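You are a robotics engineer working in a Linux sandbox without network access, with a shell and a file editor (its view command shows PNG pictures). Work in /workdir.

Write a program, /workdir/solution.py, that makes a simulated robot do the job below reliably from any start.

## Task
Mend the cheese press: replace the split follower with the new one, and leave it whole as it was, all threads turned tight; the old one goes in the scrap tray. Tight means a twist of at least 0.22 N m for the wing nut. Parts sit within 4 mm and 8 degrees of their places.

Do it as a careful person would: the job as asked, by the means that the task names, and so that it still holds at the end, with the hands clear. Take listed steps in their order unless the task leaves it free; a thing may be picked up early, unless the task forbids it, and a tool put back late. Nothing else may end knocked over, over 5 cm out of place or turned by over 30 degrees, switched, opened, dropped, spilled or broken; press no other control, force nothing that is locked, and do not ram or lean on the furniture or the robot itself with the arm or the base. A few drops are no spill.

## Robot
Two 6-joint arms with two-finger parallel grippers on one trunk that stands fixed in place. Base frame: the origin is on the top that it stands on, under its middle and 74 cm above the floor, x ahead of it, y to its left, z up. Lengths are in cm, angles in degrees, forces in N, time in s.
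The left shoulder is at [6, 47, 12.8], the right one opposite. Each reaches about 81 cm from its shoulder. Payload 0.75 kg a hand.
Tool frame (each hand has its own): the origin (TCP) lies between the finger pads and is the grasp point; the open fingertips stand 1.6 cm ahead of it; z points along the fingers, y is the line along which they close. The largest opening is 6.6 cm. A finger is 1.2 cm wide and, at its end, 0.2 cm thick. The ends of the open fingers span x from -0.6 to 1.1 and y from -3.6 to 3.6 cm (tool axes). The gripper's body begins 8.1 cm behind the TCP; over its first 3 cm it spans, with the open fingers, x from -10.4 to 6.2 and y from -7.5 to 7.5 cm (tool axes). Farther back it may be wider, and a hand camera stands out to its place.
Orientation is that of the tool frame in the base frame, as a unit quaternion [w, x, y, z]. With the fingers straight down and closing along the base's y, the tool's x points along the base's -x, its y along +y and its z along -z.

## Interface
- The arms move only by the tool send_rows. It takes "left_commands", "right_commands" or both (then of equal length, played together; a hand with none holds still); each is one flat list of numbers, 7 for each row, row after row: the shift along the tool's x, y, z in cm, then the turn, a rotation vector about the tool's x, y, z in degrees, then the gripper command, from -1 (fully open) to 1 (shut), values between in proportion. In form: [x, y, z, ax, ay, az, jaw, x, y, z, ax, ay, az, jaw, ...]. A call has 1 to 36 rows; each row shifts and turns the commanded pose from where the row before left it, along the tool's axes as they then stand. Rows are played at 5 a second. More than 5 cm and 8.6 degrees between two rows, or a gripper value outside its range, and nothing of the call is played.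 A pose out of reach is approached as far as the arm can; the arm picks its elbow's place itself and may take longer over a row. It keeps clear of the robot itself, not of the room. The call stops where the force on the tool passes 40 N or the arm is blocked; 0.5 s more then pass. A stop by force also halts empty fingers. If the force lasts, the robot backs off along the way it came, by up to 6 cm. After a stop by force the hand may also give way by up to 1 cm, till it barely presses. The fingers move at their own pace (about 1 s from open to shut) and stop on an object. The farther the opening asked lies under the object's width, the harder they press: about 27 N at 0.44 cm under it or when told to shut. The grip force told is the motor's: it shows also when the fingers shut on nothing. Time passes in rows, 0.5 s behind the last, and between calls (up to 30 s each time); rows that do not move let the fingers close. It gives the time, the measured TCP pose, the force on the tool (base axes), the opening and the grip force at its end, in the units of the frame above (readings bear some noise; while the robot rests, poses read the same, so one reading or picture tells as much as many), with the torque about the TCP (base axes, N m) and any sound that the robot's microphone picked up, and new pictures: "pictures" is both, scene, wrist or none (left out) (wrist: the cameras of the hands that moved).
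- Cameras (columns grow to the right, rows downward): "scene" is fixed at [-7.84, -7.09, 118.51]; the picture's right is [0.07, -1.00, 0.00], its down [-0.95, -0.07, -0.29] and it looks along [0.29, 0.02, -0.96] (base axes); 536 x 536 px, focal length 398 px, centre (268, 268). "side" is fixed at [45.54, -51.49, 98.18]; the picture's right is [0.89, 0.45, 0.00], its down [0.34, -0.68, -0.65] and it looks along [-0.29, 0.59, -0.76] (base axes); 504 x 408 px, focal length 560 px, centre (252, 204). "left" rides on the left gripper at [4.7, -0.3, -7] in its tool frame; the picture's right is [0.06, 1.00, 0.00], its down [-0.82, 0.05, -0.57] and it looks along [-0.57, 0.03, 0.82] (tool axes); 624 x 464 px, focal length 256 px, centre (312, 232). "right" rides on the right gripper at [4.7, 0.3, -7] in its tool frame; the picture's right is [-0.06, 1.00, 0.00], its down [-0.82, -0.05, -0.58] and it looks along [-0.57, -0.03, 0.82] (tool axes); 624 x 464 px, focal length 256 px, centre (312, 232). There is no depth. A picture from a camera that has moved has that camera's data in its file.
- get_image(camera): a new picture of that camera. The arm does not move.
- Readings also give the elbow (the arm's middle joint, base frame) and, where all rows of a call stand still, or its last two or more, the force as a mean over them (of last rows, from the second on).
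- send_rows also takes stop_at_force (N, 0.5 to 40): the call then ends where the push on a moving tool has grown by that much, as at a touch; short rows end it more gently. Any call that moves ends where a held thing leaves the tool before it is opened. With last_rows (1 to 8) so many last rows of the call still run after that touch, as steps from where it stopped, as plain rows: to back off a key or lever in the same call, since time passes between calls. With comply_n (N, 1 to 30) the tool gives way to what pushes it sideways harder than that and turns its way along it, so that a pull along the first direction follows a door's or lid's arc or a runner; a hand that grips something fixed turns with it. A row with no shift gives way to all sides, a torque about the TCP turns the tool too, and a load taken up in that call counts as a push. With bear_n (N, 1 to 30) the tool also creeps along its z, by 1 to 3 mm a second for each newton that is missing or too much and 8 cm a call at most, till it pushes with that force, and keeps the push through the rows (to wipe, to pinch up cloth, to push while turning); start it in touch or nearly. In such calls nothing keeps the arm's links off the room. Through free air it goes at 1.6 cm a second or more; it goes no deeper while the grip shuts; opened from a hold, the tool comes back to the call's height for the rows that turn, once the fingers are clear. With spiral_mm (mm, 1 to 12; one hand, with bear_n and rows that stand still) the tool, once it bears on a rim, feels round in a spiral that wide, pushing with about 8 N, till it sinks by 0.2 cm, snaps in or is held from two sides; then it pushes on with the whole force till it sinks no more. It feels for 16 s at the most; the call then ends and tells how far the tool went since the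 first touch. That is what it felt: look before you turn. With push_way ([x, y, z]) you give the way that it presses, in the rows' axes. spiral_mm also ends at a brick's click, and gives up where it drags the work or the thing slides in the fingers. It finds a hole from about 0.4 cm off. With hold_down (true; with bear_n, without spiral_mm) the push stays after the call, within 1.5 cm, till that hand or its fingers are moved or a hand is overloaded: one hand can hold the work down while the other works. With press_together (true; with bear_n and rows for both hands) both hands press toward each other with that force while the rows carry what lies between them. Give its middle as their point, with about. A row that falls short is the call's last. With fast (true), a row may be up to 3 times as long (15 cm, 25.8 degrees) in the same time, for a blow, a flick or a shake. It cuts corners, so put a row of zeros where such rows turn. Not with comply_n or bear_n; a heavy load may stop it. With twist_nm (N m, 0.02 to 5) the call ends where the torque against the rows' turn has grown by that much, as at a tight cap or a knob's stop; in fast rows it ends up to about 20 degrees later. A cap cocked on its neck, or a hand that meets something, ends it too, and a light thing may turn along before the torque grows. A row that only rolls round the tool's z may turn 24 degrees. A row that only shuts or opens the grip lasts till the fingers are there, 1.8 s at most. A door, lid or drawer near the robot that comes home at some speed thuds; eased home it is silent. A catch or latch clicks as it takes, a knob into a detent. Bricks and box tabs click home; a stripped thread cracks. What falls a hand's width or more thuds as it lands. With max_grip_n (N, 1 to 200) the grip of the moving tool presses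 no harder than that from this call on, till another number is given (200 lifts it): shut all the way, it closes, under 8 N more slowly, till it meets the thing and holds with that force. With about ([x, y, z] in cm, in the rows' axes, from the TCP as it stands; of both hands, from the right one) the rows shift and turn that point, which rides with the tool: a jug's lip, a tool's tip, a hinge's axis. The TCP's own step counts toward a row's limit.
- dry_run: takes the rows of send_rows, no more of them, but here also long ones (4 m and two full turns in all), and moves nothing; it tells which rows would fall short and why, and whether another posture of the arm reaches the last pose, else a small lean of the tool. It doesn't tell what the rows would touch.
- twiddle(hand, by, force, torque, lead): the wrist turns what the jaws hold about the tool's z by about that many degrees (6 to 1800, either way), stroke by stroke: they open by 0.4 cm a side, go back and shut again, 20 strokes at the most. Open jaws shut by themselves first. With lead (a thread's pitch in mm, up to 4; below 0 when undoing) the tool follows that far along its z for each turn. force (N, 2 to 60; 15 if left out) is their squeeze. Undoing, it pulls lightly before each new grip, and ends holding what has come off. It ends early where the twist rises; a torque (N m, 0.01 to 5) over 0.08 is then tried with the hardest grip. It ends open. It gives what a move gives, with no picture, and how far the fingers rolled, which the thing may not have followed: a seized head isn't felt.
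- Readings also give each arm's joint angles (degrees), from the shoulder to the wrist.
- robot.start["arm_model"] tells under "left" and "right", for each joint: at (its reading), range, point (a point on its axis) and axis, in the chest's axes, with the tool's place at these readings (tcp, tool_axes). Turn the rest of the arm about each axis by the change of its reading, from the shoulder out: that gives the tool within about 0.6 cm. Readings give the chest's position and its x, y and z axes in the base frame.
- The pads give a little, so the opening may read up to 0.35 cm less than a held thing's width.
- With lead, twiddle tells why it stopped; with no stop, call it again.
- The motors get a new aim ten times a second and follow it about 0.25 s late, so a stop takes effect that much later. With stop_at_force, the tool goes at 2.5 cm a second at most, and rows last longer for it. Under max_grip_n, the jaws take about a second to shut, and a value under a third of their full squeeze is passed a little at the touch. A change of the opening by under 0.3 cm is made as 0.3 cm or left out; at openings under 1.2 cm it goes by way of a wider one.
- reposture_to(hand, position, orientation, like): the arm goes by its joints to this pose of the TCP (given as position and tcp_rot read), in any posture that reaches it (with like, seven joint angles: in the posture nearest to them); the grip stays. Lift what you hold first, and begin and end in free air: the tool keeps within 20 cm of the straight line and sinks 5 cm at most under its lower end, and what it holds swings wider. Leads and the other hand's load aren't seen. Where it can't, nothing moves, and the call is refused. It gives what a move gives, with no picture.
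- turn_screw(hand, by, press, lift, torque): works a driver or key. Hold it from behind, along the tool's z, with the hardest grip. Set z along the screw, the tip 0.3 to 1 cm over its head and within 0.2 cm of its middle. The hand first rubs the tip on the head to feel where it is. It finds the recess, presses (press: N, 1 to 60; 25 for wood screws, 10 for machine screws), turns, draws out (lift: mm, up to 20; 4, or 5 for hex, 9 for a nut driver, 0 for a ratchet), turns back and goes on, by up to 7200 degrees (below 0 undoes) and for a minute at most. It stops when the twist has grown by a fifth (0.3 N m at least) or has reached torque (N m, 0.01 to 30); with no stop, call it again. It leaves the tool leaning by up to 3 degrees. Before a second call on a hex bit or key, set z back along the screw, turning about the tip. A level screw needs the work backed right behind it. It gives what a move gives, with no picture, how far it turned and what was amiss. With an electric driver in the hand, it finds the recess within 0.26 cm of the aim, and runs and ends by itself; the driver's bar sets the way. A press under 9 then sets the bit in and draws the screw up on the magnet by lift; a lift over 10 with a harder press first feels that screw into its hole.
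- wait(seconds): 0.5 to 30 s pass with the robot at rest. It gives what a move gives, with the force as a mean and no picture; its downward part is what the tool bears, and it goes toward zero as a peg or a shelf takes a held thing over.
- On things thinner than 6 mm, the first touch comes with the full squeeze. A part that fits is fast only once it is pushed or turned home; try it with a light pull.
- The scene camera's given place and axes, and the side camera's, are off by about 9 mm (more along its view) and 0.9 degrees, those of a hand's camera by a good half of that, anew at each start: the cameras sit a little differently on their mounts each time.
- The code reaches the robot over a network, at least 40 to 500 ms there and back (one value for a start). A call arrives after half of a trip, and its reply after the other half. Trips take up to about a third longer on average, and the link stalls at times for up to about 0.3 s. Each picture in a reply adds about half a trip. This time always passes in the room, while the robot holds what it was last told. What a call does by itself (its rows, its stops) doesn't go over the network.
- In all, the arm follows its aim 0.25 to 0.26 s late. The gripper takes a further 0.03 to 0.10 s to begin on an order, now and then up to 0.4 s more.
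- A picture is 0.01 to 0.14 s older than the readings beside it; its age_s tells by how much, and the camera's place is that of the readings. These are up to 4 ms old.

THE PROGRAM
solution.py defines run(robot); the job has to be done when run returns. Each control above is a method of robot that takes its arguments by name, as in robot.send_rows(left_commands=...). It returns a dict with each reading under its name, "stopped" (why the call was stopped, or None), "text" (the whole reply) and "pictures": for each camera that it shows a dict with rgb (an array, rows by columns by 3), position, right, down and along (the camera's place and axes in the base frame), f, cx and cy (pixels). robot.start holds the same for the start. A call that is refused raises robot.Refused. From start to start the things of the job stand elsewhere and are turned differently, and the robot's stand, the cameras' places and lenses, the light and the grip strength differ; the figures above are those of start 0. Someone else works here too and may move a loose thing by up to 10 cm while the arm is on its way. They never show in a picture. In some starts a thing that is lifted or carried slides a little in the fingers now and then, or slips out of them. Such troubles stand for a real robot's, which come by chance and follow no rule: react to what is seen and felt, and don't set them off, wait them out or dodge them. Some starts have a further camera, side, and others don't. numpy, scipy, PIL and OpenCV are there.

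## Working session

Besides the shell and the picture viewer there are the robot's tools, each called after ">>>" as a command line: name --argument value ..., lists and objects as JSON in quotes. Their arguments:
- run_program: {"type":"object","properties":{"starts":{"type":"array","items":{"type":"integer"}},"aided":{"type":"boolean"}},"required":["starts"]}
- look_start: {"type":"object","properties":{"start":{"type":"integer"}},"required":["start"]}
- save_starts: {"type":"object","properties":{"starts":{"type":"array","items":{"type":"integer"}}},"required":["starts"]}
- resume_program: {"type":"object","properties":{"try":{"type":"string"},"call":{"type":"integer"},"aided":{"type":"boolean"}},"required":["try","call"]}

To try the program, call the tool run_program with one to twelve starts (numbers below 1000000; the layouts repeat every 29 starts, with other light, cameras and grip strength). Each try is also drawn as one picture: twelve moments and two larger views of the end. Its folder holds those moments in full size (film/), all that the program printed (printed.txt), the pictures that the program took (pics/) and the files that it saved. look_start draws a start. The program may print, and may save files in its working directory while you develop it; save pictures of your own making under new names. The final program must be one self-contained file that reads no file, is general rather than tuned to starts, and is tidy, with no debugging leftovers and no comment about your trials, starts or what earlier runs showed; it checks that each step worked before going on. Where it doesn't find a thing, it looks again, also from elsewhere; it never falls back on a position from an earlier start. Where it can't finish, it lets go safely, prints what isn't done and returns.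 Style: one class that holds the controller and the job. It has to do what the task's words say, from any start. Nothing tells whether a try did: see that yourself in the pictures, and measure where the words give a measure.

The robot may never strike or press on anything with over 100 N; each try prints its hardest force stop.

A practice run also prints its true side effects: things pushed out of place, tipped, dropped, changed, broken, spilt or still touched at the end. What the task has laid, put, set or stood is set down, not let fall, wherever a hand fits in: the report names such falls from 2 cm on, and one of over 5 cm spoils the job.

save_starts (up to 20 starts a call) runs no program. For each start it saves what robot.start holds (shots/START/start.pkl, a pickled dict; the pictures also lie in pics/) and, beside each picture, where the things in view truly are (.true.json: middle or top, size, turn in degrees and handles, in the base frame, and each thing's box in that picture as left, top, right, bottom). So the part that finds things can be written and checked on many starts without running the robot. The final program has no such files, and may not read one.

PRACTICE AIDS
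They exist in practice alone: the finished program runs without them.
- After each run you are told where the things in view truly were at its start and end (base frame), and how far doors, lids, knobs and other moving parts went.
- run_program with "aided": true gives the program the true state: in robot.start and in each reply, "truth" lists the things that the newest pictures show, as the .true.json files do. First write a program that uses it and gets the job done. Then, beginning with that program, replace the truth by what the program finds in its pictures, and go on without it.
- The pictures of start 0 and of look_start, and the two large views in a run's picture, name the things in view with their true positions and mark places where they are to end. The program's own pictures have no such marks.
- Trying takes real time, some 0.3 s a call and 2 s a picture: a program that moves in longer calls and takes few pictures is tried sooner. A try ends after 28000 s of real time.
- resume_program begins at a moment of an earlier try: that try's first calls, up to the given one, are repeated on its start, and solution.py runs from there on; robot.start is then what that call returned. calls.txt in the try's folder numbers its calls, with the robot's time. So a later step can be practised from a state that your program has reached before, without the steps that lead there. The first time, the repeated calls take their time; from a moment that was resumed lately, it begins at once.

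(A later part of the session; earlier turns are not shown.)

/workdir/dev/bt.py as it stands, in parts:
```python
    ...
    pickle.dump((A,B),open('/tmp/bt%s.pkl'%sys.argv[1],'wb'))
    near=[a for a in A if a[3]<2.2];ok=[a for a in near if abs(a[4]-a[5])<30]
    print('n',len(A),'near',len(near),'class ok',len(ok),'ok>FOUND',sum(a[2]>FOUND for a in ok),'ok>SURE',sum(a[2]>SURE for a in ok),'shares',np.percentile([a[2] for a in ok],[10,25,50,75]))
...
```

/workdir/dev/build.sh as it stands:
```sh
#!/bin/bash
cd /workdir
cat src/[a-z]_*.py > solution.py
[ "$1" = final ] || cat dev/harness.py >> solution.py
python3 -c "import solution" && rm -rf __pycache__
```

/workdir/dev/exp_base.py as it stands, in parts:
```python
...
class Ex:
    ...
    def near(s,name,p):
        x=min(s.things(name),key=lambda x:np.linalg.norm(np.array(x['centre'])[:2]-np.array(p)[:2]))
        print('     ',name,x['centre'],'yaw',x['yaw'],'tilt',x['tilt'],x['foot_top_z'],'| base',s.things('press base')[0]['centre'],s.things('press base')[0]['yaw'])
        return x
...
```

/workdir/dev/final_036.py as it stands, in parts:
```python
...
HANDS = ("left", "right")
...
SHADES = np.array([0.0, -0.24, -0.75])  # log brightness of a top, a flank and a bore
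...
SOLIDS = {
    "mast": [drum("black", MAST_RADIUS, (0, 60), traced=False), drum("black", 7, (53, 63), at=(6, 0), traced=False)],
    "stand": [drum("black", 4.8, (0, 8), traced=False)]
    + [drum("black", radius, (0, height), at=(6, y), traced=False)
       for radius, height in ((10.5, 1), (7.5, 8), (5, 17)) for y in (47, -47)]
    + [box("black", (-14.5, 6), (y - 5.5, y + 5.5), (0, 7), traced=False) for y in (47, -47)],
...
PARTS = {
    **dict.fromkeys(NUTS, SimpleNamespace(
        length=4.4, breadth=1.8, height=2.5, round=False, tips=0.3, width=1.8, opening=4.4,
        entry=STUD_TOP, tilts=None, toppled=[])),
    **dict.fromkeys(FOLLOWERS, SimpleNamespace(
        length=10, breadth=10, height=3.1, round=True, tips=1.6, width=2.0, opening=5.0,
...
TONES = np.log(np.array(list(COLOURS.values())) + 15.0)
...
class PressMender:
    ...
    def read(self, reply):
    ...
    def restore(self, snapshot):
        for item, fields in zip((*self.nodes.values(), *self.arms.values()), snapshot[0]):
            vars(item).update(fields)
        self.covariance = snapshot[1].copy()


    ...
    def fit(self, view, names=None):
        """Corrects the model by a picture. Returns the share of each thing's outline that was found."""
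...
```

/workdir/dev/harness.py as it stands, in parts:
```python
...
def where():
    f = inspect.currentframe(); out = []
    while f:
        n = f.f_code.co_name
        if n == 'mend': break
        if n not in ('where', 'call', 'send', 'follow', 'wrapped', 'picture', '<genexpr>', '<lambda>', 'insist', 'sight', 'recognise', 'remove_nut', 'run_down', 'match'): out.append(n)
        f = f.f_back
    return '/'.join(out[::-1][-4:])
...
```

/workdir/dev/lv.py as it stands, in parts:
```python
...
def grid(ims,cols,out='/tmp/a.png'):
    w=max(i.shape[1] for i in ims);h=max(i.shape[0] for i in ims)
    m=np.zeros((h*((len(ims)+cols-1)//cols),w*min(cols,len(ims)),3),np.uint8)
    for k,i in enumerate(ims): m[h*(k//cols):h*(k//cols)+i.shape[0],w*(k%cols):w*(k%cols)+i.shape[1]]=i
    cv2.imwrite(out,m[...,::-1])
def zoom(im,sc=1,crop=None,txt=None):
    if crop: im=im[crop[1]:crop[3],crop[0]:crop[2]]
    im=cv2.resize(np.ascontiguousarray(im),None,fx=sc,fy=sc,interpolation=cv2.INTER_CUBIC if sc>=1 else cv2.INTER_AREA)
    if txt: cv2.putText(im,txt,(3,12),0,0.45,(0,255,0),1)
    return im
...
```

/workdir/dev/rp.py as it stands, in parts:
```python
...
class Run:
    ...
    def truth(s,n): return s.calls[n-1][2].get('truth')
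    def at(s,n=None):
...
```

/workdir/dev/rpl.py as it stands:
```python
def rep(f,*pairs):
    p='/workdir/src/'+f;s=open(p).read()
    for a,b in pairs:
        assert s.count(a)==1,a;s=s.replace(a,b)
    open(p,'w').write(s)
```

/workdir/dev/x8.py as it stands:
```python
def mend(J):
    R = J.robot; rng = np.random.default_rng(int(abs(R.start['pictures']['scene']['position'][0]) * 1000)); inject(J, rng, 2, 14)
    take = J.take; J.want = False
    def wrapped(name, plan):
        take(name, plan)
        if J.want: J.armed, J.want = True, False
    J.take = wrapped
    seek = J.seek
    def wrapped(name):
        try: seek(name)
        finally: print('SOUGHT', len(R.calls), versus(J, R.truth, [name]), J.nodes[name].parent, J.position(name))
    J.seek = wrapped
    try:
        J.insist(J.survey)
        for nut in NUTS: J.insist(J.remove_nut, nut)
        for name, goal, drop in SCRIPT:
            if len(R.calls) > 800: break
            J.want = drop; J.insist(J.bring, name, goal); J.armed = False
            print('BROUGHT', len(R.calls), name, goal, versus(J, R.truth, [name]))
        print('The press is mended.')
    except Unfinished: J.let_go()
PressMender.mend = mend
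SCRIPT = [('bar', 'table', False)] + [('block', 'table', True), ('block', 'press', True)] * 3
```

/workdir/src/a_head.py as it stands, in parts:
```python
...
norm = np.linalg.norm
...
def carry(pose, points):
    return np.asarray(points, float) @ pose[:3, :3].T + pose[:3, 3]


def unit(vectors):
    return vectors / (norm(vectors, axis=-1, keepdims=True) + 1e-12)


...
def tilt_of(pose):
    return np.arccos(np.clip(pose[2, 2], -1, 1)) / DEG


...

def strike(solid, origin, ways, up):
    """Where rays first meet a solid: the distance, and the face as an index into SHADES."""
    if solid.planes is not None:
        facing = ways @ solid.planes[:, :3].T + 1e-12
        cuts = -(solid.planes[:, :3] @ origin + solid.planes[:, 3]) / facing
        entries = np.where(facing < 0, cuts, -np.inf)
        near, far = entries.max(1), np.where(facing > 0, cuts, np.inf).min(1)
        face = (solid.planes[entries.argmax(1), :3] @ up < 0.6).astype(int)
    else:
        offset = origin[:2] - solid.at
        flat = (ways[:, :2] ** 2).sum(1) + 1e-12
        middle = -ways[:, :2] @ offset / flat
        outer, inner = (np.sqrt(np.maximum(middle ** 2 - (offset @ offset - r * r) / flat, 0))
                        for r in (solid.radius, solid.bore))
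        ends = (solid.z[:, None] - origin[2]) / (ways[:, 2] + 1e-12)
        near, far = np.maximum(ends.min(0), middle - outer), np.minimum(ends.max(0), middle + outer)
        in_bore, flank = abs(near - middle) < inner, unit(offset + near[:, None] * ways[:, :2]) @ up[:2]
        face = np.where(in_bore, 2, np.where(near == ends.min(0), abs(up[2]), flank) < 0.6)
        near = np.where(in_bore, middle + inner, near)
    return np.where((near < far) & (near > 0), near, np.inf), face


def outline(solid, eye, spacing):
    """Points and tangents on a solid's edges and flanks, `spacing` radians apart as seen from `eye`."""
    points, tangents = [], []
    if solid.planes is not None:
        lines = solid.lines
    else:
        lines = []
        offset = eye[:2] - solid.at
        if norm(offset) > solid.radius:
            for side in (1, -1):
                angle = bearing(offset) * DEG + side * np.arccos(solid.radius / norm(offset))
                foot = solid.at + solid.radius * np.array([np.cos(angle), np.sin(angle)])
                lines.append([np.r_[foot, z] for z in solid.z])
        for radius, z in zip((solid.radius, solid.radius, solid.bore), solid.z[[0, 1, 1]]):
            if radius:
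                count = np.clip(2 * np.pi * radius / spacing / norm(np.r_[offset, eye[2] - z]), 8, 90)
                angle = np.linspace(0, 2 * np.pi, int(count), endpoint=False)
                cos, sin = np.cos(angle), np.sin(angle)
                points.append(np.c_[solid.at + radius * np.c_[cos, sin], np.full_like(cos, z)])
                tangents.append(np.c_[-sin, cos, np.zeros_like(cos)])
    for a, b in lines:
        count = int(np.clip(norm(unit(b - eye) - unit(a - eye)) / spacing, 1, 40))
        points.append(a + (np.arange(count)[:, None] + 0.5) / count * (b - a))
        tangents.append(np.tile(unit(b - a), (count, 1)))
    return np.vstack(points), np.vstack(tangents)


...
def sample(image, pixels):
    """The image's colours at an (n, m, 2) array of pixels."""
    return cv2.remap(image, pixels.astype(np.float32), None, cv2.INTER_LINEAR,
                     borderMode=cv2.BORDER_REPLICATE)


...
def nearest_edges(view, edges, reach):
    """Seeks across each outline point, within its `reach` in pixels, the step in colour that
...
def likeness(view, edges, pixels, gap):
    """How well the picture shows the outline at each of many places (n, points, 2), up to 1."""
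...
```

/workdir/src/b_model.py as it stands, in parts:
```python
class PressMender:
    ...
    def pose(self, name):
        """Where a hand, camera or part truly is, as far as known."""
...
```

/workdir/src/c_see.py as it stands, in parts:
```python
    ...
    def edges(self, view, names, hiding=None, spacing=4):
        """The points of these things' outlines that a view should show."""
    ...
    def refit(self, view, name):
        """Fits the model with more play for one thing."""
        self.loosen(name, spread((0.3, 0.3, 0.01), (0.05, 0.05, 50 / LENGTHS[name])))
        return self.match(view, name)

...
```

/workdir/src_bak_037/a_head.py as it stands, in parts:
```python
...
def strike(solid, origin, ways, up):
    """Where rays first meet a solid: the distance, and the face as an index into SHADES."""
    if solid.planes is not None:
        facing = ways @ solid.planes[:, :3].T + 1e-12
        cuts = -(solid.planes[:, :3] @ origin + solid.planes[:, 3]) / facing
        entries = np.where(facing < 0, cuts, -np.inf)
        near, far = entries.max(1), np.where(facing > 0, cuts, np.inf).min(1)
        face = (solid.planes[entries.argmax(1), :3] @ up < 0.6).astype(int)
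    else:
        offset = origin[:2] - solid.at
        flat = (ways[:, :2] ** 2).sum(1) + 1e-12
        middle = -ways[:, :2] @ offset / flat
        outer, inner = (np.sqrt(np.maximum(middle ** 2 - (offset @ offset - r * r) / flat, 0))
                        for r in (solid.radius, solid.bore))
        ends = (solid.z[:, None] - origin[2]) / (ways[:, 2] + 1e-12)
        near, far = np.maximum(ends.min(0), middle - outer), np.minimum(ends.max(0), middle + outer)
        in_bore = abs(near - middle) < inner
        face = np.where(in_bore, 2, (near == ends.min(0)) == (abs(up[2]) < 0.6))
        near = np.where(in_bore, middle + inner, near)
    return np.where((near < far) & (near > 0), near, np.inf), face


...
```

```bash
cd /workdir; cat dev/rp.py; cat dev/ev.py
```

```text
"""Offline access to logged runs."""
import glob,pickle,sys,time,json
from lv import grid,zoom
exec(''.join(open(f).read() for f in sorted(glob.glob('/workdir/src/[a-z]_*.py'))))
exec(open('/workdir/dev/harness.py').read())
class Run:
    def __init__(s,name):
        s.dir=sorted(glob.glob('/workdir/runs/'+name))[0];s.name=s.dir.split('/')[-1]
        s.start,s.calls,s.snaps,s.after=(*pickle.load(open(s.dir+'/log.pkl','rb')),{})[:4]
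    def rgb(s,n,c):
        fs=sorted(glob.glob(f'{s.dir}/pics/*_{c}.png'),key=lambda f:int(f.split('/')[-1].split('_')[0]))
        return cv2.imread(fs[sum(c in x[2]['pictures'] for x in s.calls[:n])])[...,::-1].copy()
    def view(s,n):
        (c,p),=s.calls[n-1][2]['pictures'].items();return make_view(c,dict(p,rgb=s.rgb(n,c)))
    def truth(s,n): return s.calls[n-1][2].get('truth')
    def at(s,n=None):
        sn=s.snaps[-1] if n is None else [x for x in s.snaps if x[0]==n][0]
        J=PressMender(SimpleNamespace(start=s.start));J.restore(sn[3]);J.table,J.clutter,J.spots=sn[4:7];J.spots=dict(J.spots)
        pad=(MAP_SHAPE[1]-J.table.shape[1])//2;J.table,J.clutter=(np.pad(m,((0,0),(pad,pad))) for m in (J.table,J.clutter))
        if J.clutter.dtype==bool: J.clutter=J.clutter*27.
        if sn[1] in HANDS: J.hand=sn[1]
        for k in SOLIDS:
            if J.nodes[k].solids: J.nodes[k].solids=SOLIDS[k]
        return J,(s.view(sn[0]) if sn[1] else None)
def runs(pat): return (Run(d.split('/')[-1]) for d in sorted(glob.glob('/workdir/runs/'+pat),key=lambda d:(d.split('/')[-1][:3],int(d.split('start')[-1]))) if glob.glob(d+'/log.pkl'))
def draw(J,v,sc=1,crop=None,txt=None,names=None):
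    im=zoom((v.image-15).clip(0,255).astype(np.uint8),sc,crop,txt);o=np.array(crop[:2]) if crop else 0
    for p in (J.edges(v,names or list(J.nodes)).pixel-o+.5)*sc-.5: cv2.circle(im,tuple((p*16).round().astype(int)),12,(0,255,255),-1,cv2.LINE_AA,4)
    return im
def rechart(R):
    n=[s[0] for s in R.snaps if s[1]=='scene'][1];J,v=R.at(n);S={s[0]:s[3] for s in R.snaps}
    J.chart([(R.view(k),S[k]) for k in (n,n+1,n+2)]+[(R.view(s[0]),R.after[s[0]]) for s in R.snaps if 'calibrate_arm' in s[2] and s[0] in R.after]);return J
def layouts():
    L={}
    for d in sorted(glob.glob('/workdir/runs/0[1-9]*')):
        if glob.glob(d+'/log.pkl') and d.split('/')[-1]>'012': L[int(d.split('start')[-1])%29]=d.split('/')[-1]
    return L
from rp import *
import re
for R in runs(sys.argv[1]):
    txt=open(R.dir+'/printed.txt').read();m=re.search(r'MENDED at call (\d+)',txt);n=int(m.group(1)) if m else len(R.calls)
    Ts=[c[2]['truth'] for c in R.calls[:n] if c[0]=='send_rows' and c[2].get('truth')];s=''
    if Ts:
        T=Ts[-1];B=[t for t in T if t['name']=='press base'][0];P=inv(upright((*B['centre'][:2],0),B['yaw']))
        for t in T:
            z={'whey pan':3.8,'cheese mould':7.4,'new follower':10.5,'pusher block':12.7,'press bar':16.1,'wing nut':18.2}.get(t['name'])
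            if z:
                c=carry(P,t['centre'])
                if 'nut' in t['name']: c[0]=abs(c[0])-10
                s+=' %s %.2f%s'%(t['name'].split()[-1][:3],norm(c-(0,0,z)),'/t%d'%t['tilt'] if t['tilt'] else '')
    print(R.name,'OK ' if 'is mended' in txt else 'FAIL',n,s,'searches',txt.count('SEARCH')-3)
    for l in txt.split('\n'):
        if l.startswith(('!!!!','PROBE')): print('     ',l.replace('!!!! ','').replace(" where it should be","")[:230])
    for i,c in enumerate(R.calls[:n],1):
        for l in c[2]['text'].split('\n'):
            if 'sound' in l or 'heard' in l: print('      SOUND',i,c[3],l[:100])
```

```bash
cd /workdir/dev; export OMP_NUM_THREADS=1; cat > sh.py <<'EOF'
"""old against new shading on ordinary pictures"""
from rp import *
import rp,multiprocessing as mp
cv2.setNumThreads(1)
old={};exec(open('/workdir/dev/final_036.py').read(),old)
def one(name):
    R=Run(name);out=[]
    for s in R.snaps:
        if not s[1] or s[1]=='scene' or 'look_for' in s[2] or 'calibrate_camera' in s[2] or s[0] not in R.after: continue
        r=[]
        for mode in (0,1):
            rp.strike,rp.SHADES,rp.TONES=(old['strike'],old['SHADES'][:,None],old['TONES']) if mode==0 else NEW
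            J,v=R.at(s[0]);J.restore(R.after[s[0]])
            for k in SOLIDS:
                if J.nodes[k].solids: J.nodes[k].solids=SOLIDS[k]
            sh=J.fit(v);r.append(dict(sh))
        out.append((name,s[0],s[2],r,{k:J.nodes[k].parent for k in PARTS}))
    return out
NEW=(strike,SHADES,TONES)
if __name__=='__main__':
    names=[d.split('/')[-1] for d in sorted(glob.glob('/workdir/runs/037*'))]
    with mp.Pool(2) as p: A=sum(p.map(one,names,1),[])
    G=defaultdict(list)
    for n,i,w,(a,b),par in A:
        for k in a:
            if max(a[k],b.get(k,0))>.3: G[k,'held' if par.get(k) in HANDS else par.get(k)].append((a[k],b.get(k,0)))
    for k in sorted(G,key=str):
        g=np.array(G[k]);print(k,len(g),'old',np.percentile(g[:,0],[2,10,50]),'new',np.percentile(g[:,1],[2,10,50]),'diff',np.percentile(g[:,1]-g[:,0],[0,5,50,95]))
EOF
time timeout 550 python3 sh.py
```

```text
('bar', 'base') 253 old [0.4  0.58 0.79] new [0.38 0.52 0.73] diff [-0.33 -0.24 -0.01  0.08]
('bar', 'held') 36 old [0.39 0.59 0.72] new [0.39 0.58 0.72] diff [-0.03 -0.   -0.    0.01]
('bar', None) 269 old [0.22 0.37 0.47] new [0.25 0.34 0.5 ] diff [-0.3  -0.13  0.    0.16]
('base', None) 695 old [0.31 0.45 0.74] new [0.27 0.39 0.73] diff [-0.42 -0.15 -0.01  0.12]
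('block', 'base') 287 old [0.32 0.56 0.77] new [0.37 0.56 0.76] diff [-0.2  -0.12  0.01  0.1 ]
('block', 'held') 206 old [0.35 0.44 0.72] new [0.46 0.57 0.75] diff [-0.23 -0.2  -0.    0.35]
('block', None) 196 old [0.34 0.39 0.6 ] new [0.25 0.4  0.7 ] diff [-0.32 -0.18  0.03  0.39]
('first nut', 'base') 110 old [0.57 0.65 0.82] new [0.58 0.66 0.82] diff [-0.03 -0.02 -0.    0.01]
('first nut', 'held') 36 old [0.56 0.72 0.85] new [0.56 0.72 0.85] diff [-0.03 -0.01 -0.    0.  ]
('first nut', None) 215 old [0.45 0.53 0.74] new [0.45 0.53 0.75] diff [-0.1  -0.03  0.    0.04]
('left', None) 579 old [0.64 0.77 0.95] new [0.63 0.76 0.93] diff [-0.2  -0.16 -0.    0.01]
('mould', None) 524 old [0.41 0.54 0.72] new [0.42 0.54 0.72] diff [-0.16 -0.08 -0.    0.06]
('new follower', None) 451 old [0.41 0.61 0.87] new [0.39 0.64 0.89] diff [-0.41 -0.09  0.01  0.12]
('pan', None) 437 old [0.19 0.34 0.51] new [0.3  0.38 0.59] diff [-0.26 -0.03  0.    0.32]
('right', None) 305 old [0.61 0.76 0.94] new [0.6  0.76 0.94] diff [-0.12 -0.03 -0.    0.01]
('second nut', 'base') 140 old [0.49 0.61 0.81] new [0.49 0.61 0.81] diff [-0.06 -0.02 -0.    0.02]
('second nut', 'held') 36 old [0.71 0.75 0.86] new [0.68 0.73 0.85] diff [-0.06 -0.03 -0.    0.01]
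('second nut', None) 167 old [0.33 0.47 0.75] new [0.33 0.47 0.75] diff [-0.09 -0.01  0.    0.01]
('split follower', 'base') 425 old [0.3  0.36 0.58] new [0.27 0.34 0.57] diff [-0.47 -0.16 -0.01  0.11]
('tray', None) 467 old [0.37 0.54 0.76] new [0.39 0.54 0.75] diff [-0.14 -0.03 -0.    0.02]
real	3m15.213s
user	6m12.283s
sys	0m1.315s
```

```bash
cd /workdir/dev; export OMP_NUM_THREADS=1; cat > sh.py <<'EOF'
"""old against new shading on ordinary pictures"""
from rp import *
import rp,multiprocessing as mp,re
cv2.setNumThreads(1)
old={};exec(open('/workdir/dev/final_036.py').read(),old)
def one(name):
    R=Run(name);out=[];takes=[(int(a),b) for a,b in re.findall(r'TAKE (\d+) (first nut|second nut|bar|block|split follower|new follower)',open(R.dir+'/printed.txt').read())]
    for s in R.snaps:
        if not s[1] or s[1]=='scene' or 'look_for' in s[2] or 'calibrate_camera' in s[2] or s[0] not in R.after: continue
        t=[b for a,b in takes if a<s[0]]
        names=['base']+([t[-1]] if t else []) if 'insert' in s[2] or 'straddle' in s[2] or 'turn_nut' in s[2] or 'calibrate' in s[2] else t[-1:]
        if 'straddle' in s[2] or 'turn_nut' in s[2] or 'calibrate' in s[2]: names=['base']
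        r=[]
        for mode in (0,1):
            rp.strike,rp.SHADES,rp.TONES=(old['strike'],old['SHADES'][:,None],old['TONES']) if mode==0 else NEW
            J,v=R.at(s[0]);J.restore(R.after[s[0]])
            for k in SOLIDS:
                if J.nodes[k].solids: J.nodes[k].solids=SOLIDS[k]
            sh=J.fit(v);r.append(dict(sh))
        for k in names: out.append((name,s[0],s[2],k,r[0].get(k,0),r[1].get(k,0),J.nodes[k].parent))
    return out
NEW=(strike,SHADES,TONES)
if __name__=='__main__':
    names=[d.split('/')[-1] for d in sorted(glob.glob('/workdir/runs/037*'))]
    with mp.Pool(2) as p: A=sum(p.map(one,names,1),[])
    G=defaultdict(list)
    for n,i,w,k,a,b,par in A: G[k,'held' if par in HANDS else par].append((a,b))
    for k in sorted(G,key=str):
        g=np.array(G[k]);print(k,len(g),'old',np.percentile(g[:,0],[0,2,10,50]),'new',np.percentile(g[:,1],[0,2,10,50]),'diff',np.percentile(g[:,1]-g[:,0],[0,5,50,95]))
    for n,i,w,k,a,b,par in A:
        if b<a-.1 and b<.5: print(n,i,w,k,par,'%.2f %.2f'%(a,b))
EOF
time timeout 550 python3 sh.py
```

```text
('bar', 'base') 24 old [0.51 0.51 0.56 0.7 ] new [0.51 0.51 0.56 0.7 ] diff [-0.05 -0.03 -0.    0.02]
('bar', 'held') 36 old [0.38 0.39 0.59 0.72] new [0.38 0.39 0.58 0.72] diff [-0.03 -0.   -0.    0.01]
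('bar', None) 24 old [0.44 0.44 0.51 0.72] new [0.44 0.46 0.51 0.72] diff [-0. -0.  0.  0.]
('base', None) 206 old [0.   0.54 0.61 0.79] new [0.   0.54 0.61 0.78] diff [-0.09 -0.05 -0.01  0.06]
('block', 'base') 56 old [0.67 0.75 0.8  0.89] new [0.54 0.7  0.77 0.88] diff [-0.2  -0.11 -0.02  0.04]
('block', 'held') 208 old [0.26 0.34 0.43 0.72] new [0.24 0.34 0.56 0.75] diff [-0.23 -0.2  -0.    0.35]
('block', None) 211 old [0.03 0.09 0.35 0.58] new [0.01 0.04 0.29 0.68] diff [-0.32 -0.18  0.02  0.37]
('first nut', 'base') 24 old [0.62 0.64 0.69 0.78] new [0.62 0.64 0.69 0.77] diff [-0.03 -0.03  0.    0.02]
('first nut', 'held') 36 old [0.47 0.56 0.72 0.85] new [0.47 0.56 0.72 0.85] diff [-0.03 -0.01 -0.    0.  ]
('first nut', None) 24 old [0.73 0.75 0.79 0.86] new [0.73 0.74 0.78 0.85] diff [-0.03 -0.02  0.    0.  ]
('second nut', 'base') 24 old [0.63 0.63 0.66 0.77] new [0.62 0.64 0.66 0.77] diff [-0.05 -0.03  0.    0.02]
('second nut', 'held') 36 old [0.66 0.71 0.75 0.86] new [0.66 0.68 0.73 0.85] diff [-0.06 -0.03 -0.    0.01]
('second nut', None) 24 old [0.46 0.55 0.74 0.84] new [0.46 0.55 0.74 0.84] diff [-0. -0.  0.  0.]
037_start1042 257 bring/take block None 0.45 0.32
037_start1042 317 bring/take block None 0.67 0.50
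037_start1044 257 bring/take block None 0.40 0.18
037_start1044 259 bring/take block None 0.53 0.29
037_start1044 315 bring/take block None 0.45 0.33
037_start1044 496 bring/take block None 0.23 0.05
037_start1047 285 bring/take block None 0.45 0.25
037_start1047 287 bring/take block None 0.43 0.29
037_start1049 324 bring/take block None 0.59 0.42
037_start1049 337 bring/take block None 0.59 0.46
037_start1049 353 bring/take block None 0.60 0.45
037_start1051 267 bring/put block None 0.58 0.44
037_start1051 306 bring/put block None 0.36 0.24
037_start1052 317 bring/take block None 0.16 0.03
037_start1052 347 bring/take block None 0.49 0.23
037_start1052 349 bring/take block None 0.44 0.20
037_start1052 352 bring/take block None 0.25 0.12
037_start1052 362 bring/take block None 0.51 0.29
037_start1052 365 bring/take block left 0.44 0.32
037_start1052 374 bring/put block left 0.48 0.33
037_start1052 379 bring/put block None 0.45 0.30
037_start1054 356 bring/take block None 0.53 0.34
037_start1054 358 bring/take block None 0.54 0.35
real	3m5.057s
user	5m54.870s
sys	0m1.366s
```

```bash
cd /workdir/dev; export OMP_NUM_THREADS=1; cat ov.py; python3 ov.py 4 037_start1042:257,317 037_start1044:259 037_start1047:285 037_start1049:324,353 037_start1051:267,306 037_start1052:365,374,379 037_start1054:356
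```

```text
from rp import *
# ov.py cols run:call,call ...   overlay of the model as the run had it after that picture
ims=[]
for a in sys.argv[2:]:
    r,ns=a.split(':');R=Run(r)
    for n in map(int,ns.split(',')):
        J,v=R.at(n)
        if n in R.after: J.restore(R.after[n])
        else: J.recognise(v,[v.eye.split()[0]])
        ims.append(cv2.resize(draw(J,v,1,None,f'{r} {n}'),(468,348),interpolation=cv2.INTER_AREA))
grid(ims,int(sys.argv[1]))
```

View /tmp/a.png

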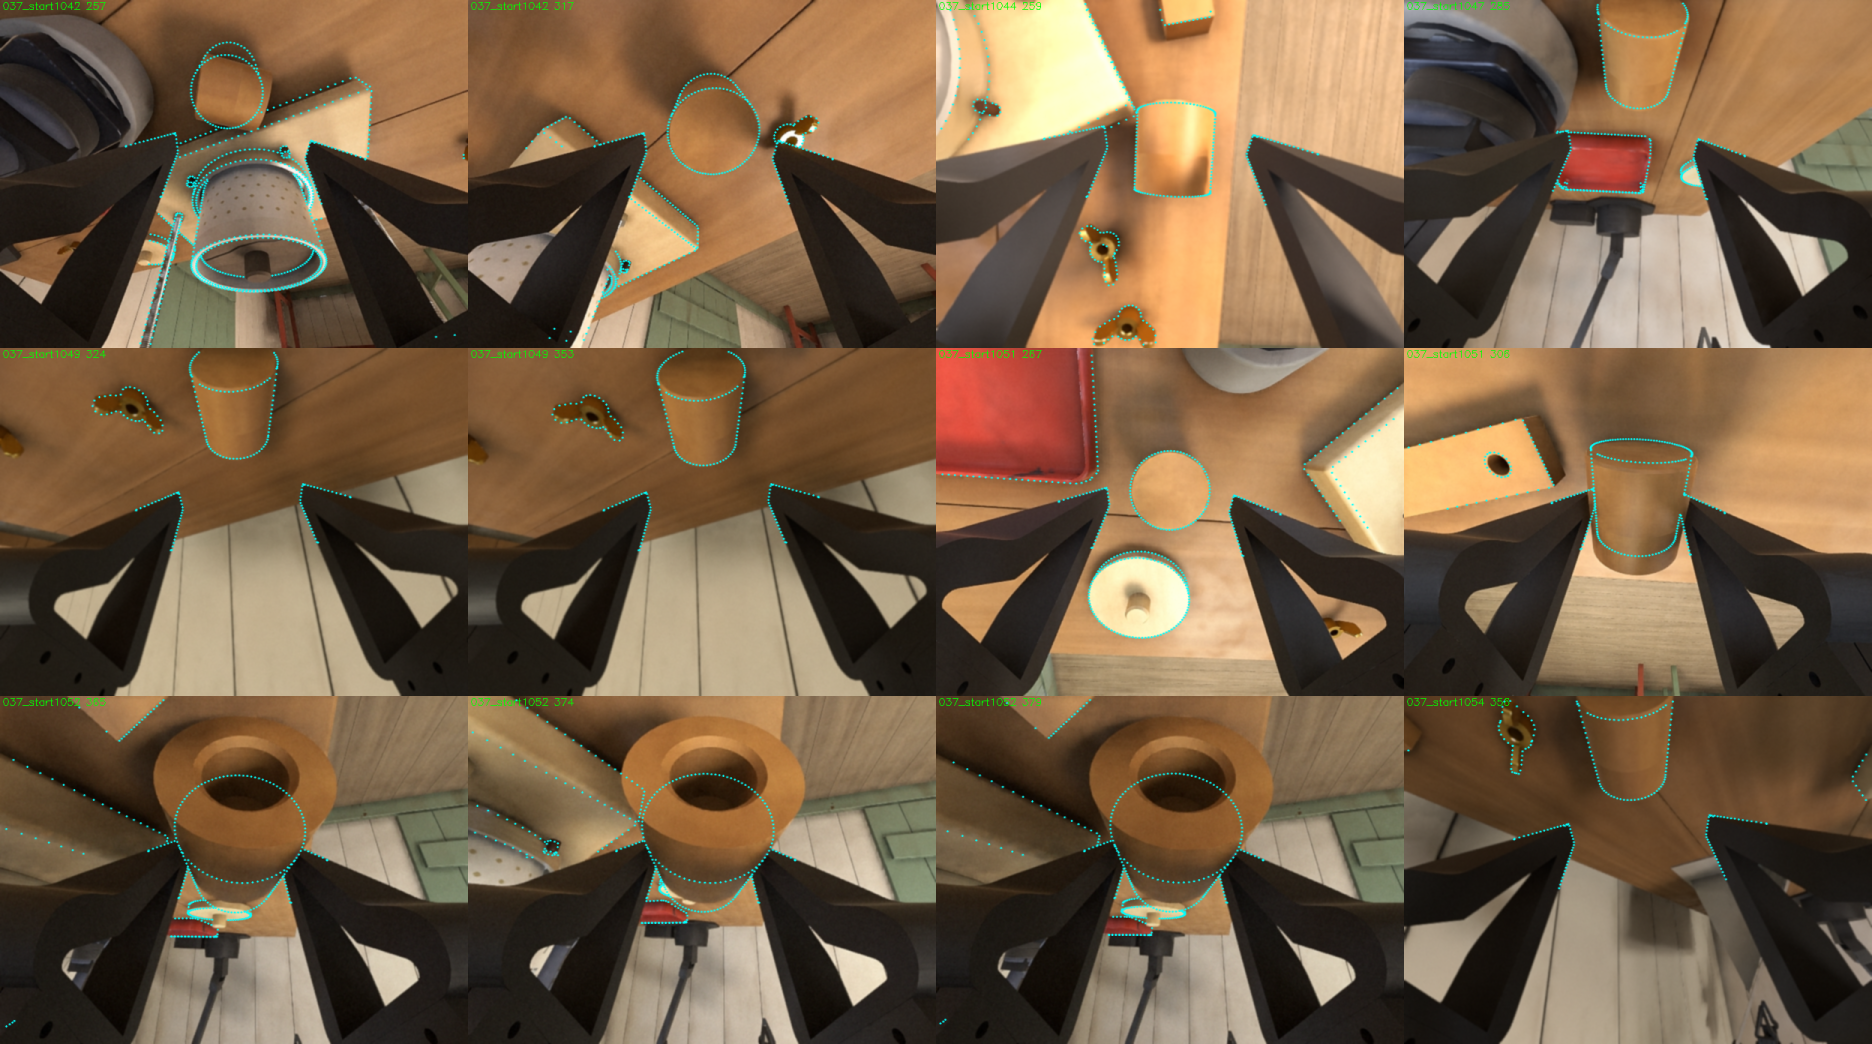

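```bash
cd /workdir/dev; export OMP_NUM_THREADS=1; cat > sh2.py <<'EOF'
from rp import *
ims=[]
for a in sys.argv[1:]:
    r,ns=a.split(':');R=Run(r)
    for n in map(int,ns.split(',')):
        J,v=R.at(n);J.restore(R.after[n])
        for k in SOLIDS:
            if J.nodes[k].solids: J.nodes[k].solids=SOLIDS[k]
        J.fallen={'block'}
        sh=J.fit(v)['block'];e=J.edges(v,['block']);d,s=nearest_edges(v,e,np.full(len(e.pixel),3.))
        f=(s>0)&(abs(d)<1.5);lk=2.2*likeness(v,e,e.pixel[None],2.5)[0]
        seen=(sample(v.tones,(e.pixel+2.5*e.normal)[None])-sample(v.tones,(e.pixel-2.5*e.normal)[None]))[0]
        sg=np.sign(e.step[:,2:3])
        print(r,n,'share %.2f found %.2f like %.2f'%(sh,f.mean(),lk),len(f))
        for u in np.unique((e.step*sg).round(2),axis=0):
            m=(abs(e.step*sg-u)<.011).all(1);print('    exp',u,'n',m.sum(),'found %.2f'%f[m].mean(),'seen',np.median((seen*sg)[m],0))
        c=e.pixel.mean(0).astype(int);x0,y0=max(c[0]-110,0),max(c[1]-110,0)
        im=zoom((v.image-15).clip(0,255).astype(np.uint8),2,(x0,y0,x0+220,y0+220),f'{r} {n}')
        for p,g in zip((e.pixel-(x0,y0))*2,f): cv2.circle(im,tuple(p.round().astype(int)),1,(0,255,0) if g else (255,0,0),-1)
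        ims.append(im)
grid(ims,4)
EOF
python3 sh2.py 037_start1042:317 037_start1044:257,259 037_start1047:285,287 037_start1049:324 037_start1051:267 037_start1054:356
```

```text
037_start1042 317 share 0.50 found 0.65 like 0.95 124
    exp [0.01 0.08 0.21] n 30 found 0.93 seen [-0.18 -0.12 -0.01]
    exp [0.23 0.23 0.17] n 72 found 0.57 seen [ 0.08  0.06 -0.02]
    exp [0.24 0.31 0.38] n 22 found 0.50 seen [0.08 0.11 0.13]
037_start1044 257 share 0.18 found 0.74 like 0.18 96
    exp [0.01 0.08 0.21] n 58 found 0.84 seen [-0.09 -0.21 -0.04]
    exp [0.11 0.27 0.44] n 1 found 0.00 seen [-0.19 -0.22 -0.17]
    exp [0.23 0.23 0.17] n 37 found 0.59 seen [0.02 0.14 0.13]
037_start1044 259 share 0.29 found 0.72 like 0.29 116
    exp [0.01 0.08 0.21] n 69 found 0.83 seen [-0.11 -0.2  -0.14]
    exp [0.11 0.27 0.44] n 1 found 0.00 seen [-0.24 -0.28 -0.24]
    exp [0.23 0.23 0.17] n 46 found 0.59 seen [ 0.    0.   -0.04]
037_start1047 285 share 0.25 found 0.55 like 0.43 95
    exp [0.01 0.08 0.21] n 56 found 0.80 seen [-0.25 -0.26 -0.2 ]
    exp [0.23 0.23 0.17] n 19 found 0.00 seen [ 0.02  0.02 -0.01]
    exp [0.24 0.31 0.38] n 20 found 0.35 seen [0.03 0.06 0.1 ]
037_start1047 287 share 0.29 found 0.57 like 0.54 148
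    exp [0.01 0.08 0.21] n 101 found 0.77 seen [-0.24 -0.16 -0.08]
    exp [0.23 0.23 0.17] n 22 found 0.23 seen [-0.01 -0.02 -0.07]
    exp [0.24 0.31 0.38] n 25 found 0.04 seen [-0.11 -0.1  -0.14]
037_start1049 324 share 0.42 found 0.76 like 0.66 98
    exp [0.01 0.08 0.21] n 60 found 0.93 seen [-0.27 -0.25 -0.15]
    exp [0.23 0.23 0.17] n 18 found 1.00 seen [0.21 0.21 0.2 ]
    exp [0.24 0.31 0.38] n 20 found 0.00 seen [-0.09 -0.1  -0.09]
037_start1051 267 share 0.44 found 0.57 like 1.33 82
    exp [0.23 0.23 0.17] n 82 found 0.57 seen [0.19 0.17 0.09]
037_start1054 356 share 0.34 found 0.70 like 0.37 87
    exp [0.01 0.08 0.21] n 46 found 1.00 seen [-0.41 -0.42 -0.34]
    exp [0.23 0.23 0.17] n 20 found 0.75 seen [0.19 0.18 0.14]
    exp [0.24 0.31 0.38] n 21 found 0.00 seen [-0.1  -0.09 -0.08]
```

View /tmp/a.png

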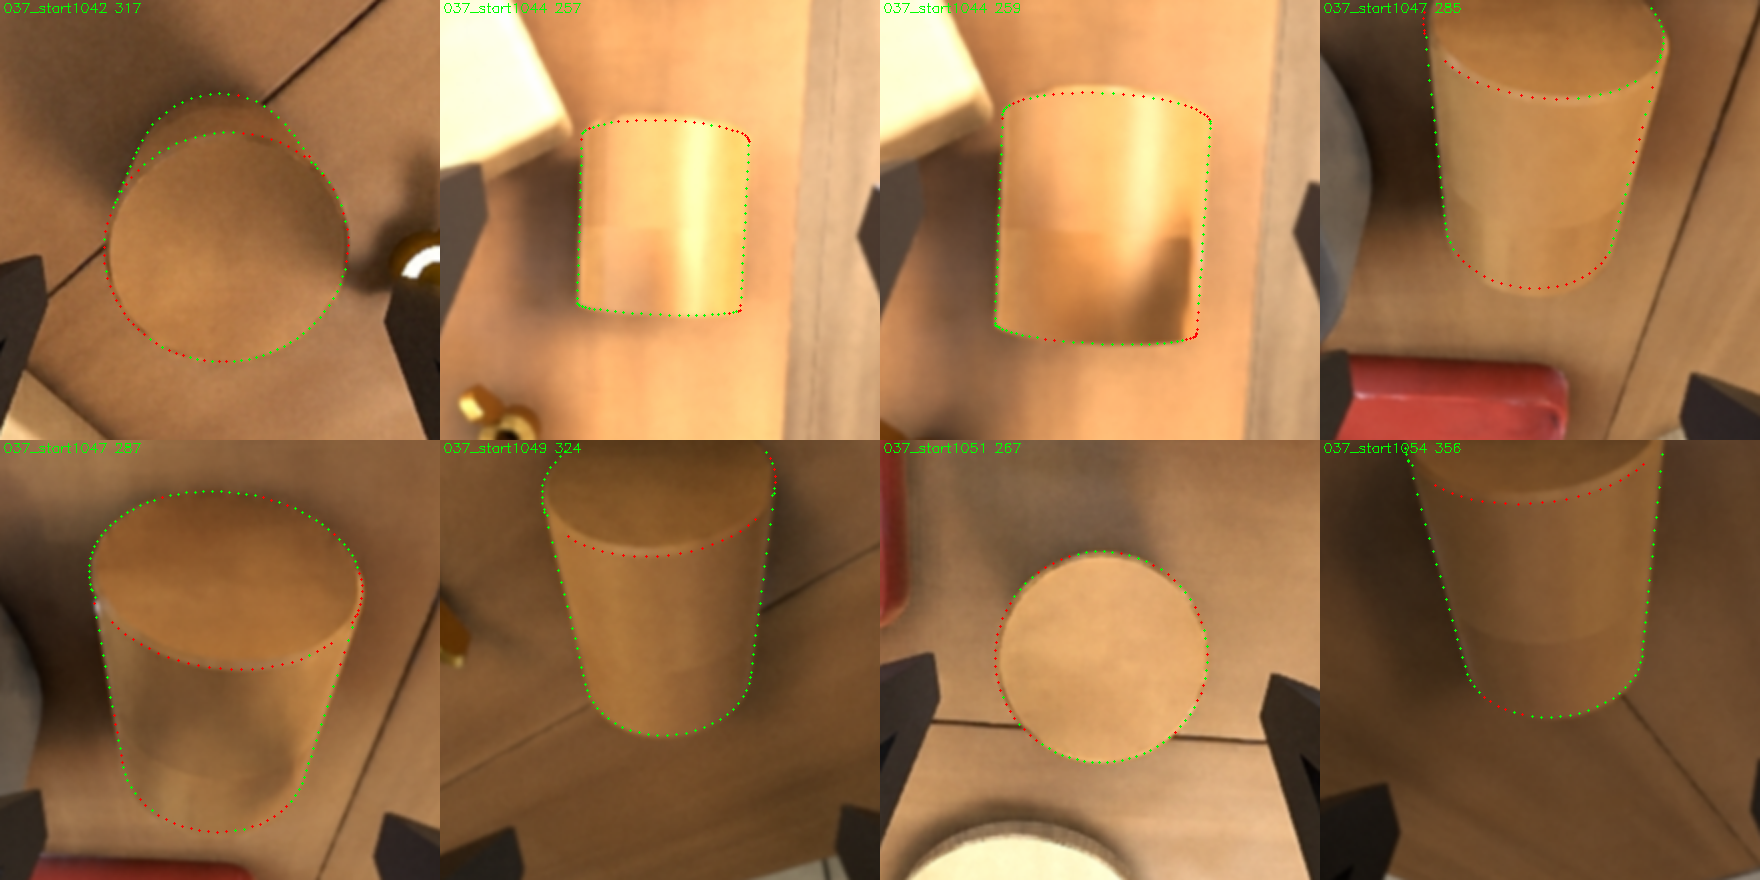

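```bash
cd /workdir/dev; export OMP_NUM_THREADS=1; ls -la /tmp/bt*.pkl; cat > bu.py <<'EOF'
"""shares of the fallen block at its (truth-seeded) pose, and at wrong poses, by shading variant"""
from rp import *
import rp,multiprocessing as mp,os,inspect
cv2.setNumThreads(1)
SRC=open('/workdir/src/a_head.py').read();a=SRC.index('def strike');SRC=SRC[a:SRC.index('def outline')]
def variant(thr):
    exec(SRC.replace('abs(up[2]), flank) < 0.6','abs(up[2]), flank + %f*(1-abs(up[2]))) < 0.6'%thr),vars(rp))
def one(name):
    R=Run(name);out=[]
    for s in R.snaps:
        n=s[0]
        if not s[1] or s[1]=='scene' or not s[2].endswith('take') or n not in R.after: continue
        T=R.truth(n) or [];t=[t for t in T if t['name']=='pusher block']
        if not t or not 80<t[0]['tilt']<100 or t[0]['centre'][2]>4: continue
        r=[]
        for thr in (0,.35,.7,1.6):
            variant(thr);J,v=R.at(n);J.restore(R.after[n])
            for k in SOLIDS:
                if J.nodes[k].solids: J.nodes[k].solids=SOLIDS[k]
            if norm((carry(J.pose('block'),(0,0,2.5))-t[0]['centre'])[:2])>2 or not 70<tilt_of(J.pose('block'))<110: break
            J.fallen={'block'};r.append(J.refit(v,'block').share)
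        else: out.append((name,n,r))
    return out
if __name__=='__main__':
    names=[d.split('/')[-1] for d in sorted(glob.glob('/workdir/runs/037*'))]
    with mp.Pool(2) as p: A=sum(p.map(one,names,1),[])
    for a in A: print(a[0][9:],a[1],np.array(a[2]))
    print(np.percentile([a[2] for a in A],[0,10,25,50],axis=0))
EOF
time python3 bu.py
```

```text
-rw-r--r-- 1 agent agent 38450 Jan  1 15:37 /tmp/bt0.pkl
-rw-r--r-- 1 agent agent 38450 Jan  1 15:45 /tmp/bt1.pkl
1042 272 [0.71 0.71 0.76 0.76]
1042 274 [0.73 0.74 0.73 0.71]
1042 277 [0.65 0.66 0.68 0.68]
1042 294 [0.73 0.75 0.68 0.68]
1042 296 [0.74 0.71 0.71 0.71]
1042 299 [0.8  0.78 0.78 0.78]
1043 256 [0.47 0.61 0.61 0.61]
1043 258 [0.53 0.54 0.54 0.54]
1043 261 [0.84 0.84 0.84 0.84]
1043 358 [0.68 0.63 0.63 0.63]
1043 360 [0.82 0.83 0.83 0.83]
1043 365 [0.78 0.78 0.78 0.78]
1044 231 [0.59 0.58 0.58 0.58]
1044 233 [0.27 0.27 0.27 0.27]
1044 238 [0.49 0.47 0.47 0.47]
1044 257 [0.18 0.55 0.55 0.55]
1044 259 [0.29 0.61 0.61 0.61]
1044 262 [0.33 0.34 0.34 0.34]
1044 313 [0.43 0.75 0.75 0.75]
1044 315 [0.31 0.37 0.37 0.37]
1044 319 [0.7  0.71 0.71 0.71]
1046 263 [0.58 0.57 0.57 0.57]
1046 265 [0.49 0.47 0.47 0.47]
1046 269 [0.76 0.76 0.76 0.76]
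1046 278 [0.51 0.51 0.51 0.51]
1046 280 [0.61 0.61 0.61 0.61]
1046 283 [0.78 0.78 0.78 0.78]
1046 453 [0.62 0.63 0.63 0.63]
1046 455 [0.4 0.4 0.4 0.4]
1046 461 [0.79 0.79 0.79 0.79]
1046 561 [0.77 0.7  0.7  0.7 ]
1046 563 [0.96 0.87 0.87 0.87]
1046 569 [0.68 0.68 0.68 0.68]
1047 285 [0.57 0.61 0.61 0.61]
1047 287 [0.31 0.32 0.32 0.32]
1047 294 [0.76 0.75 0.75 0.75]
1049 267 [0.56 0.57 0.57 0.57]
1049 269 [0.59 0.57 0.57 0.57]
1049 272 [0.53 0.52 0.52 0.52]
1049 324 [0.65 0.63 0.63 0.63]
1049 326 [0.51 0.55 0.55 0.55]
1049 329 [0.52 0.51 0.51 0.51]
1049 337 [0.65 0.61 0.61 0.61]
1049 339 [0.52 0.61 0.61 0.61]
1049 345 [0.47 0.45 0.45 0.45]
1049 353 [0.63 0.65 0.64 0.64]
1049 355 [0.5  0.62 0.62 0.62]
1049 358 [0.58 0.58 0.58 0.58]
1051 291 [0.58 0.65 0.65 0.65]
1051 293 [0.62 0.6  0.6  0.6 ]
1051 298 [0.72 0.71 0.71 0.71]
1051 314 [0.73 0.66 0.66 0.66]
1051 316 [0.81 0.65 0.65 0.65]
1051 332 [0.87 0.78 0.78 0.78]
1051 334 [0.74 0.68 0.68 0.68]
1051 337 [0.7  0.69 0.69 0.69]
1051 353 [0.72 0.65 0.65 0.65]
1051 355 [0.79 0.66 0.66 0.66]
1051 371 [0.77 0.73 0.73 0.73]
1051 373 [0.77 0.65 0.65 0.65]
1051 376 [0.62 0.6  0.6  0.6 ]
1051 392 [0.71 0.72 0.72 0.72]
1051 394 [0.78 0.67 0.67 0.67]
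1051 410 [0.7 0.7 0.7 0.7]
1051 412 [0.79 0.69 0.69 0.69]
1051 428 [0.72 0.76 0.76 0.76]
1051 430 [0.64 0.64 0.64 0.64]
1051 434 [0.63 0.62 0.62 0.62]
1051 450 [0.72 0.72 0.72 0.72]
1051 452 [0.76 0.7  0.7  0.7 ]
1052 234 [0.34 0.29 0.33 0.33]
1052 236 [0.22 0.19 0.19 0.19]
1052 239 [0.11 0.1  0.13 0.13]
1052 249 [0.59 0.6  0.59 0.59]
1052 251 [0.65 0.62 0.62 0.62]
1052 255 [0.76 0.76 0.76 0.76]
1052 324 [0.76 0.77 0.77 0.77]
1052 326 [0.77 0.78 0.78 0.78]
1052 331 [0.79 0.76 0.76 0.76]
1052 347 [0.42 0.41 0.43 0.43]
1052 349 [0.34 0.35 0.36 0.36]
1052 352 [0.11 0.12 0.12 0.12]
1052 360 [0.82 0.83 0.83 0.83]
1052 387 [0.83 0.87 0.87 0.87]
1052 389 [0.79 0.79 0.79 0.79]
1052 392 [0.71 0.71 0.71 0.71]
1054 291 [0.54 0.54 0.54 0.54]
1054 293 [0.54 0.54 0.54 0.54]
1054 297 [0.34 0.34 0.34 0.34]
1054 313 [0.76 0.77 0.77 0.77]
1054 315 [0.89 0.81 0.81 0.81]
1054 319 [0.84 0.83 0.83 0.83]
1054 356 [0.47 0.47 0.47 0.47]
1054 362 [0.59 0.61 0.61 0.61]
[[0.11 0.1  0.12 0.12]
 [0.34 0.38 0.38 0.38]
 [0.52 0.55 0.55 0.55]
 [0.65 0.65 0.64 0.64]]
real	0m47.203s
user	1m30.931s
sys	0m0.386s
```

```bash
cd /workdir/dev; export OMP_NUM_THREADS=1; sed -i 's/abs(a\[4\]-a\[5\])<30/abs(abs(a[4]-90)-abs(a[5]-90))<30/' bt.py; cp ../src/a_head.py /tmp/a_head_normal.py; time timeout 570 python3 bt.py 2
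```

```text
n 99 near 98 class ok 96 ok>FOUND 92 ok>SURE 71 shares [0.51 0.59 0.72 0.84]
bad | 42:290 s0.42 d1 t90/0 | 43:418 s0.38 d1 t90/0 | 49:320 s0.43 d4 t90/89
neg 54 [0.34 0.42 0.5  0.73] >SEEN 31 >FOUND 14
real	4m43.969s
user	9m9.555s
sys	0m1.979s
```

```bash
cd /workdir/dev; export OMP_NUM_THREADS=1; python3 - <<'EOF'
from rpl import rep
rep('a_head.py',("""        in_bore, flank = abs(near - middle) < inner, unit(offset + near[:, None] * ways[:, :2]) @ up[:2]
        face = np.where(in_bore, 2, np.where(near == ends.min(0), abs(up[2]), flank) < 0.6)
""","""        in_bore = abs(near - middle) < inner
        face = np.where(in_bore, 2, (near == ends.min(0)) == (abs(up[2]) < 0.6))
"""))
EOF
time timeout 570 python3 bt.py 3
```

```text
n 99 near 97 class ok 94 ok>FOUND 90 ok>SURE 71 shares [0.52 0.61 0.71 0.85]
bad | 43:232 s0.27 d0 t90/0 | 43:244 s0.50 d3 t90/89 | 43:252 s0.48 d0 t90/0 | 43:418 s0.38 d1 t90/0 | 43:422 s0.21 d7 t90/0
neg 54 [0.33 0.42 0.51 0.73] >SEEN 32 >FOUND 14
real	3m53.018s
user	7m29.805s
sys	0m2.089s
```

```bash
cd /workdir/dev; ./build.sh && cat x4.py x8.py >> ../solution.py; cd ..; python3 -c "import solution"; rm -rf __pycache__; df -h /workdir | tail -1
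```

```text
/dev/vda        252G  6.9G   75G   9% /
```

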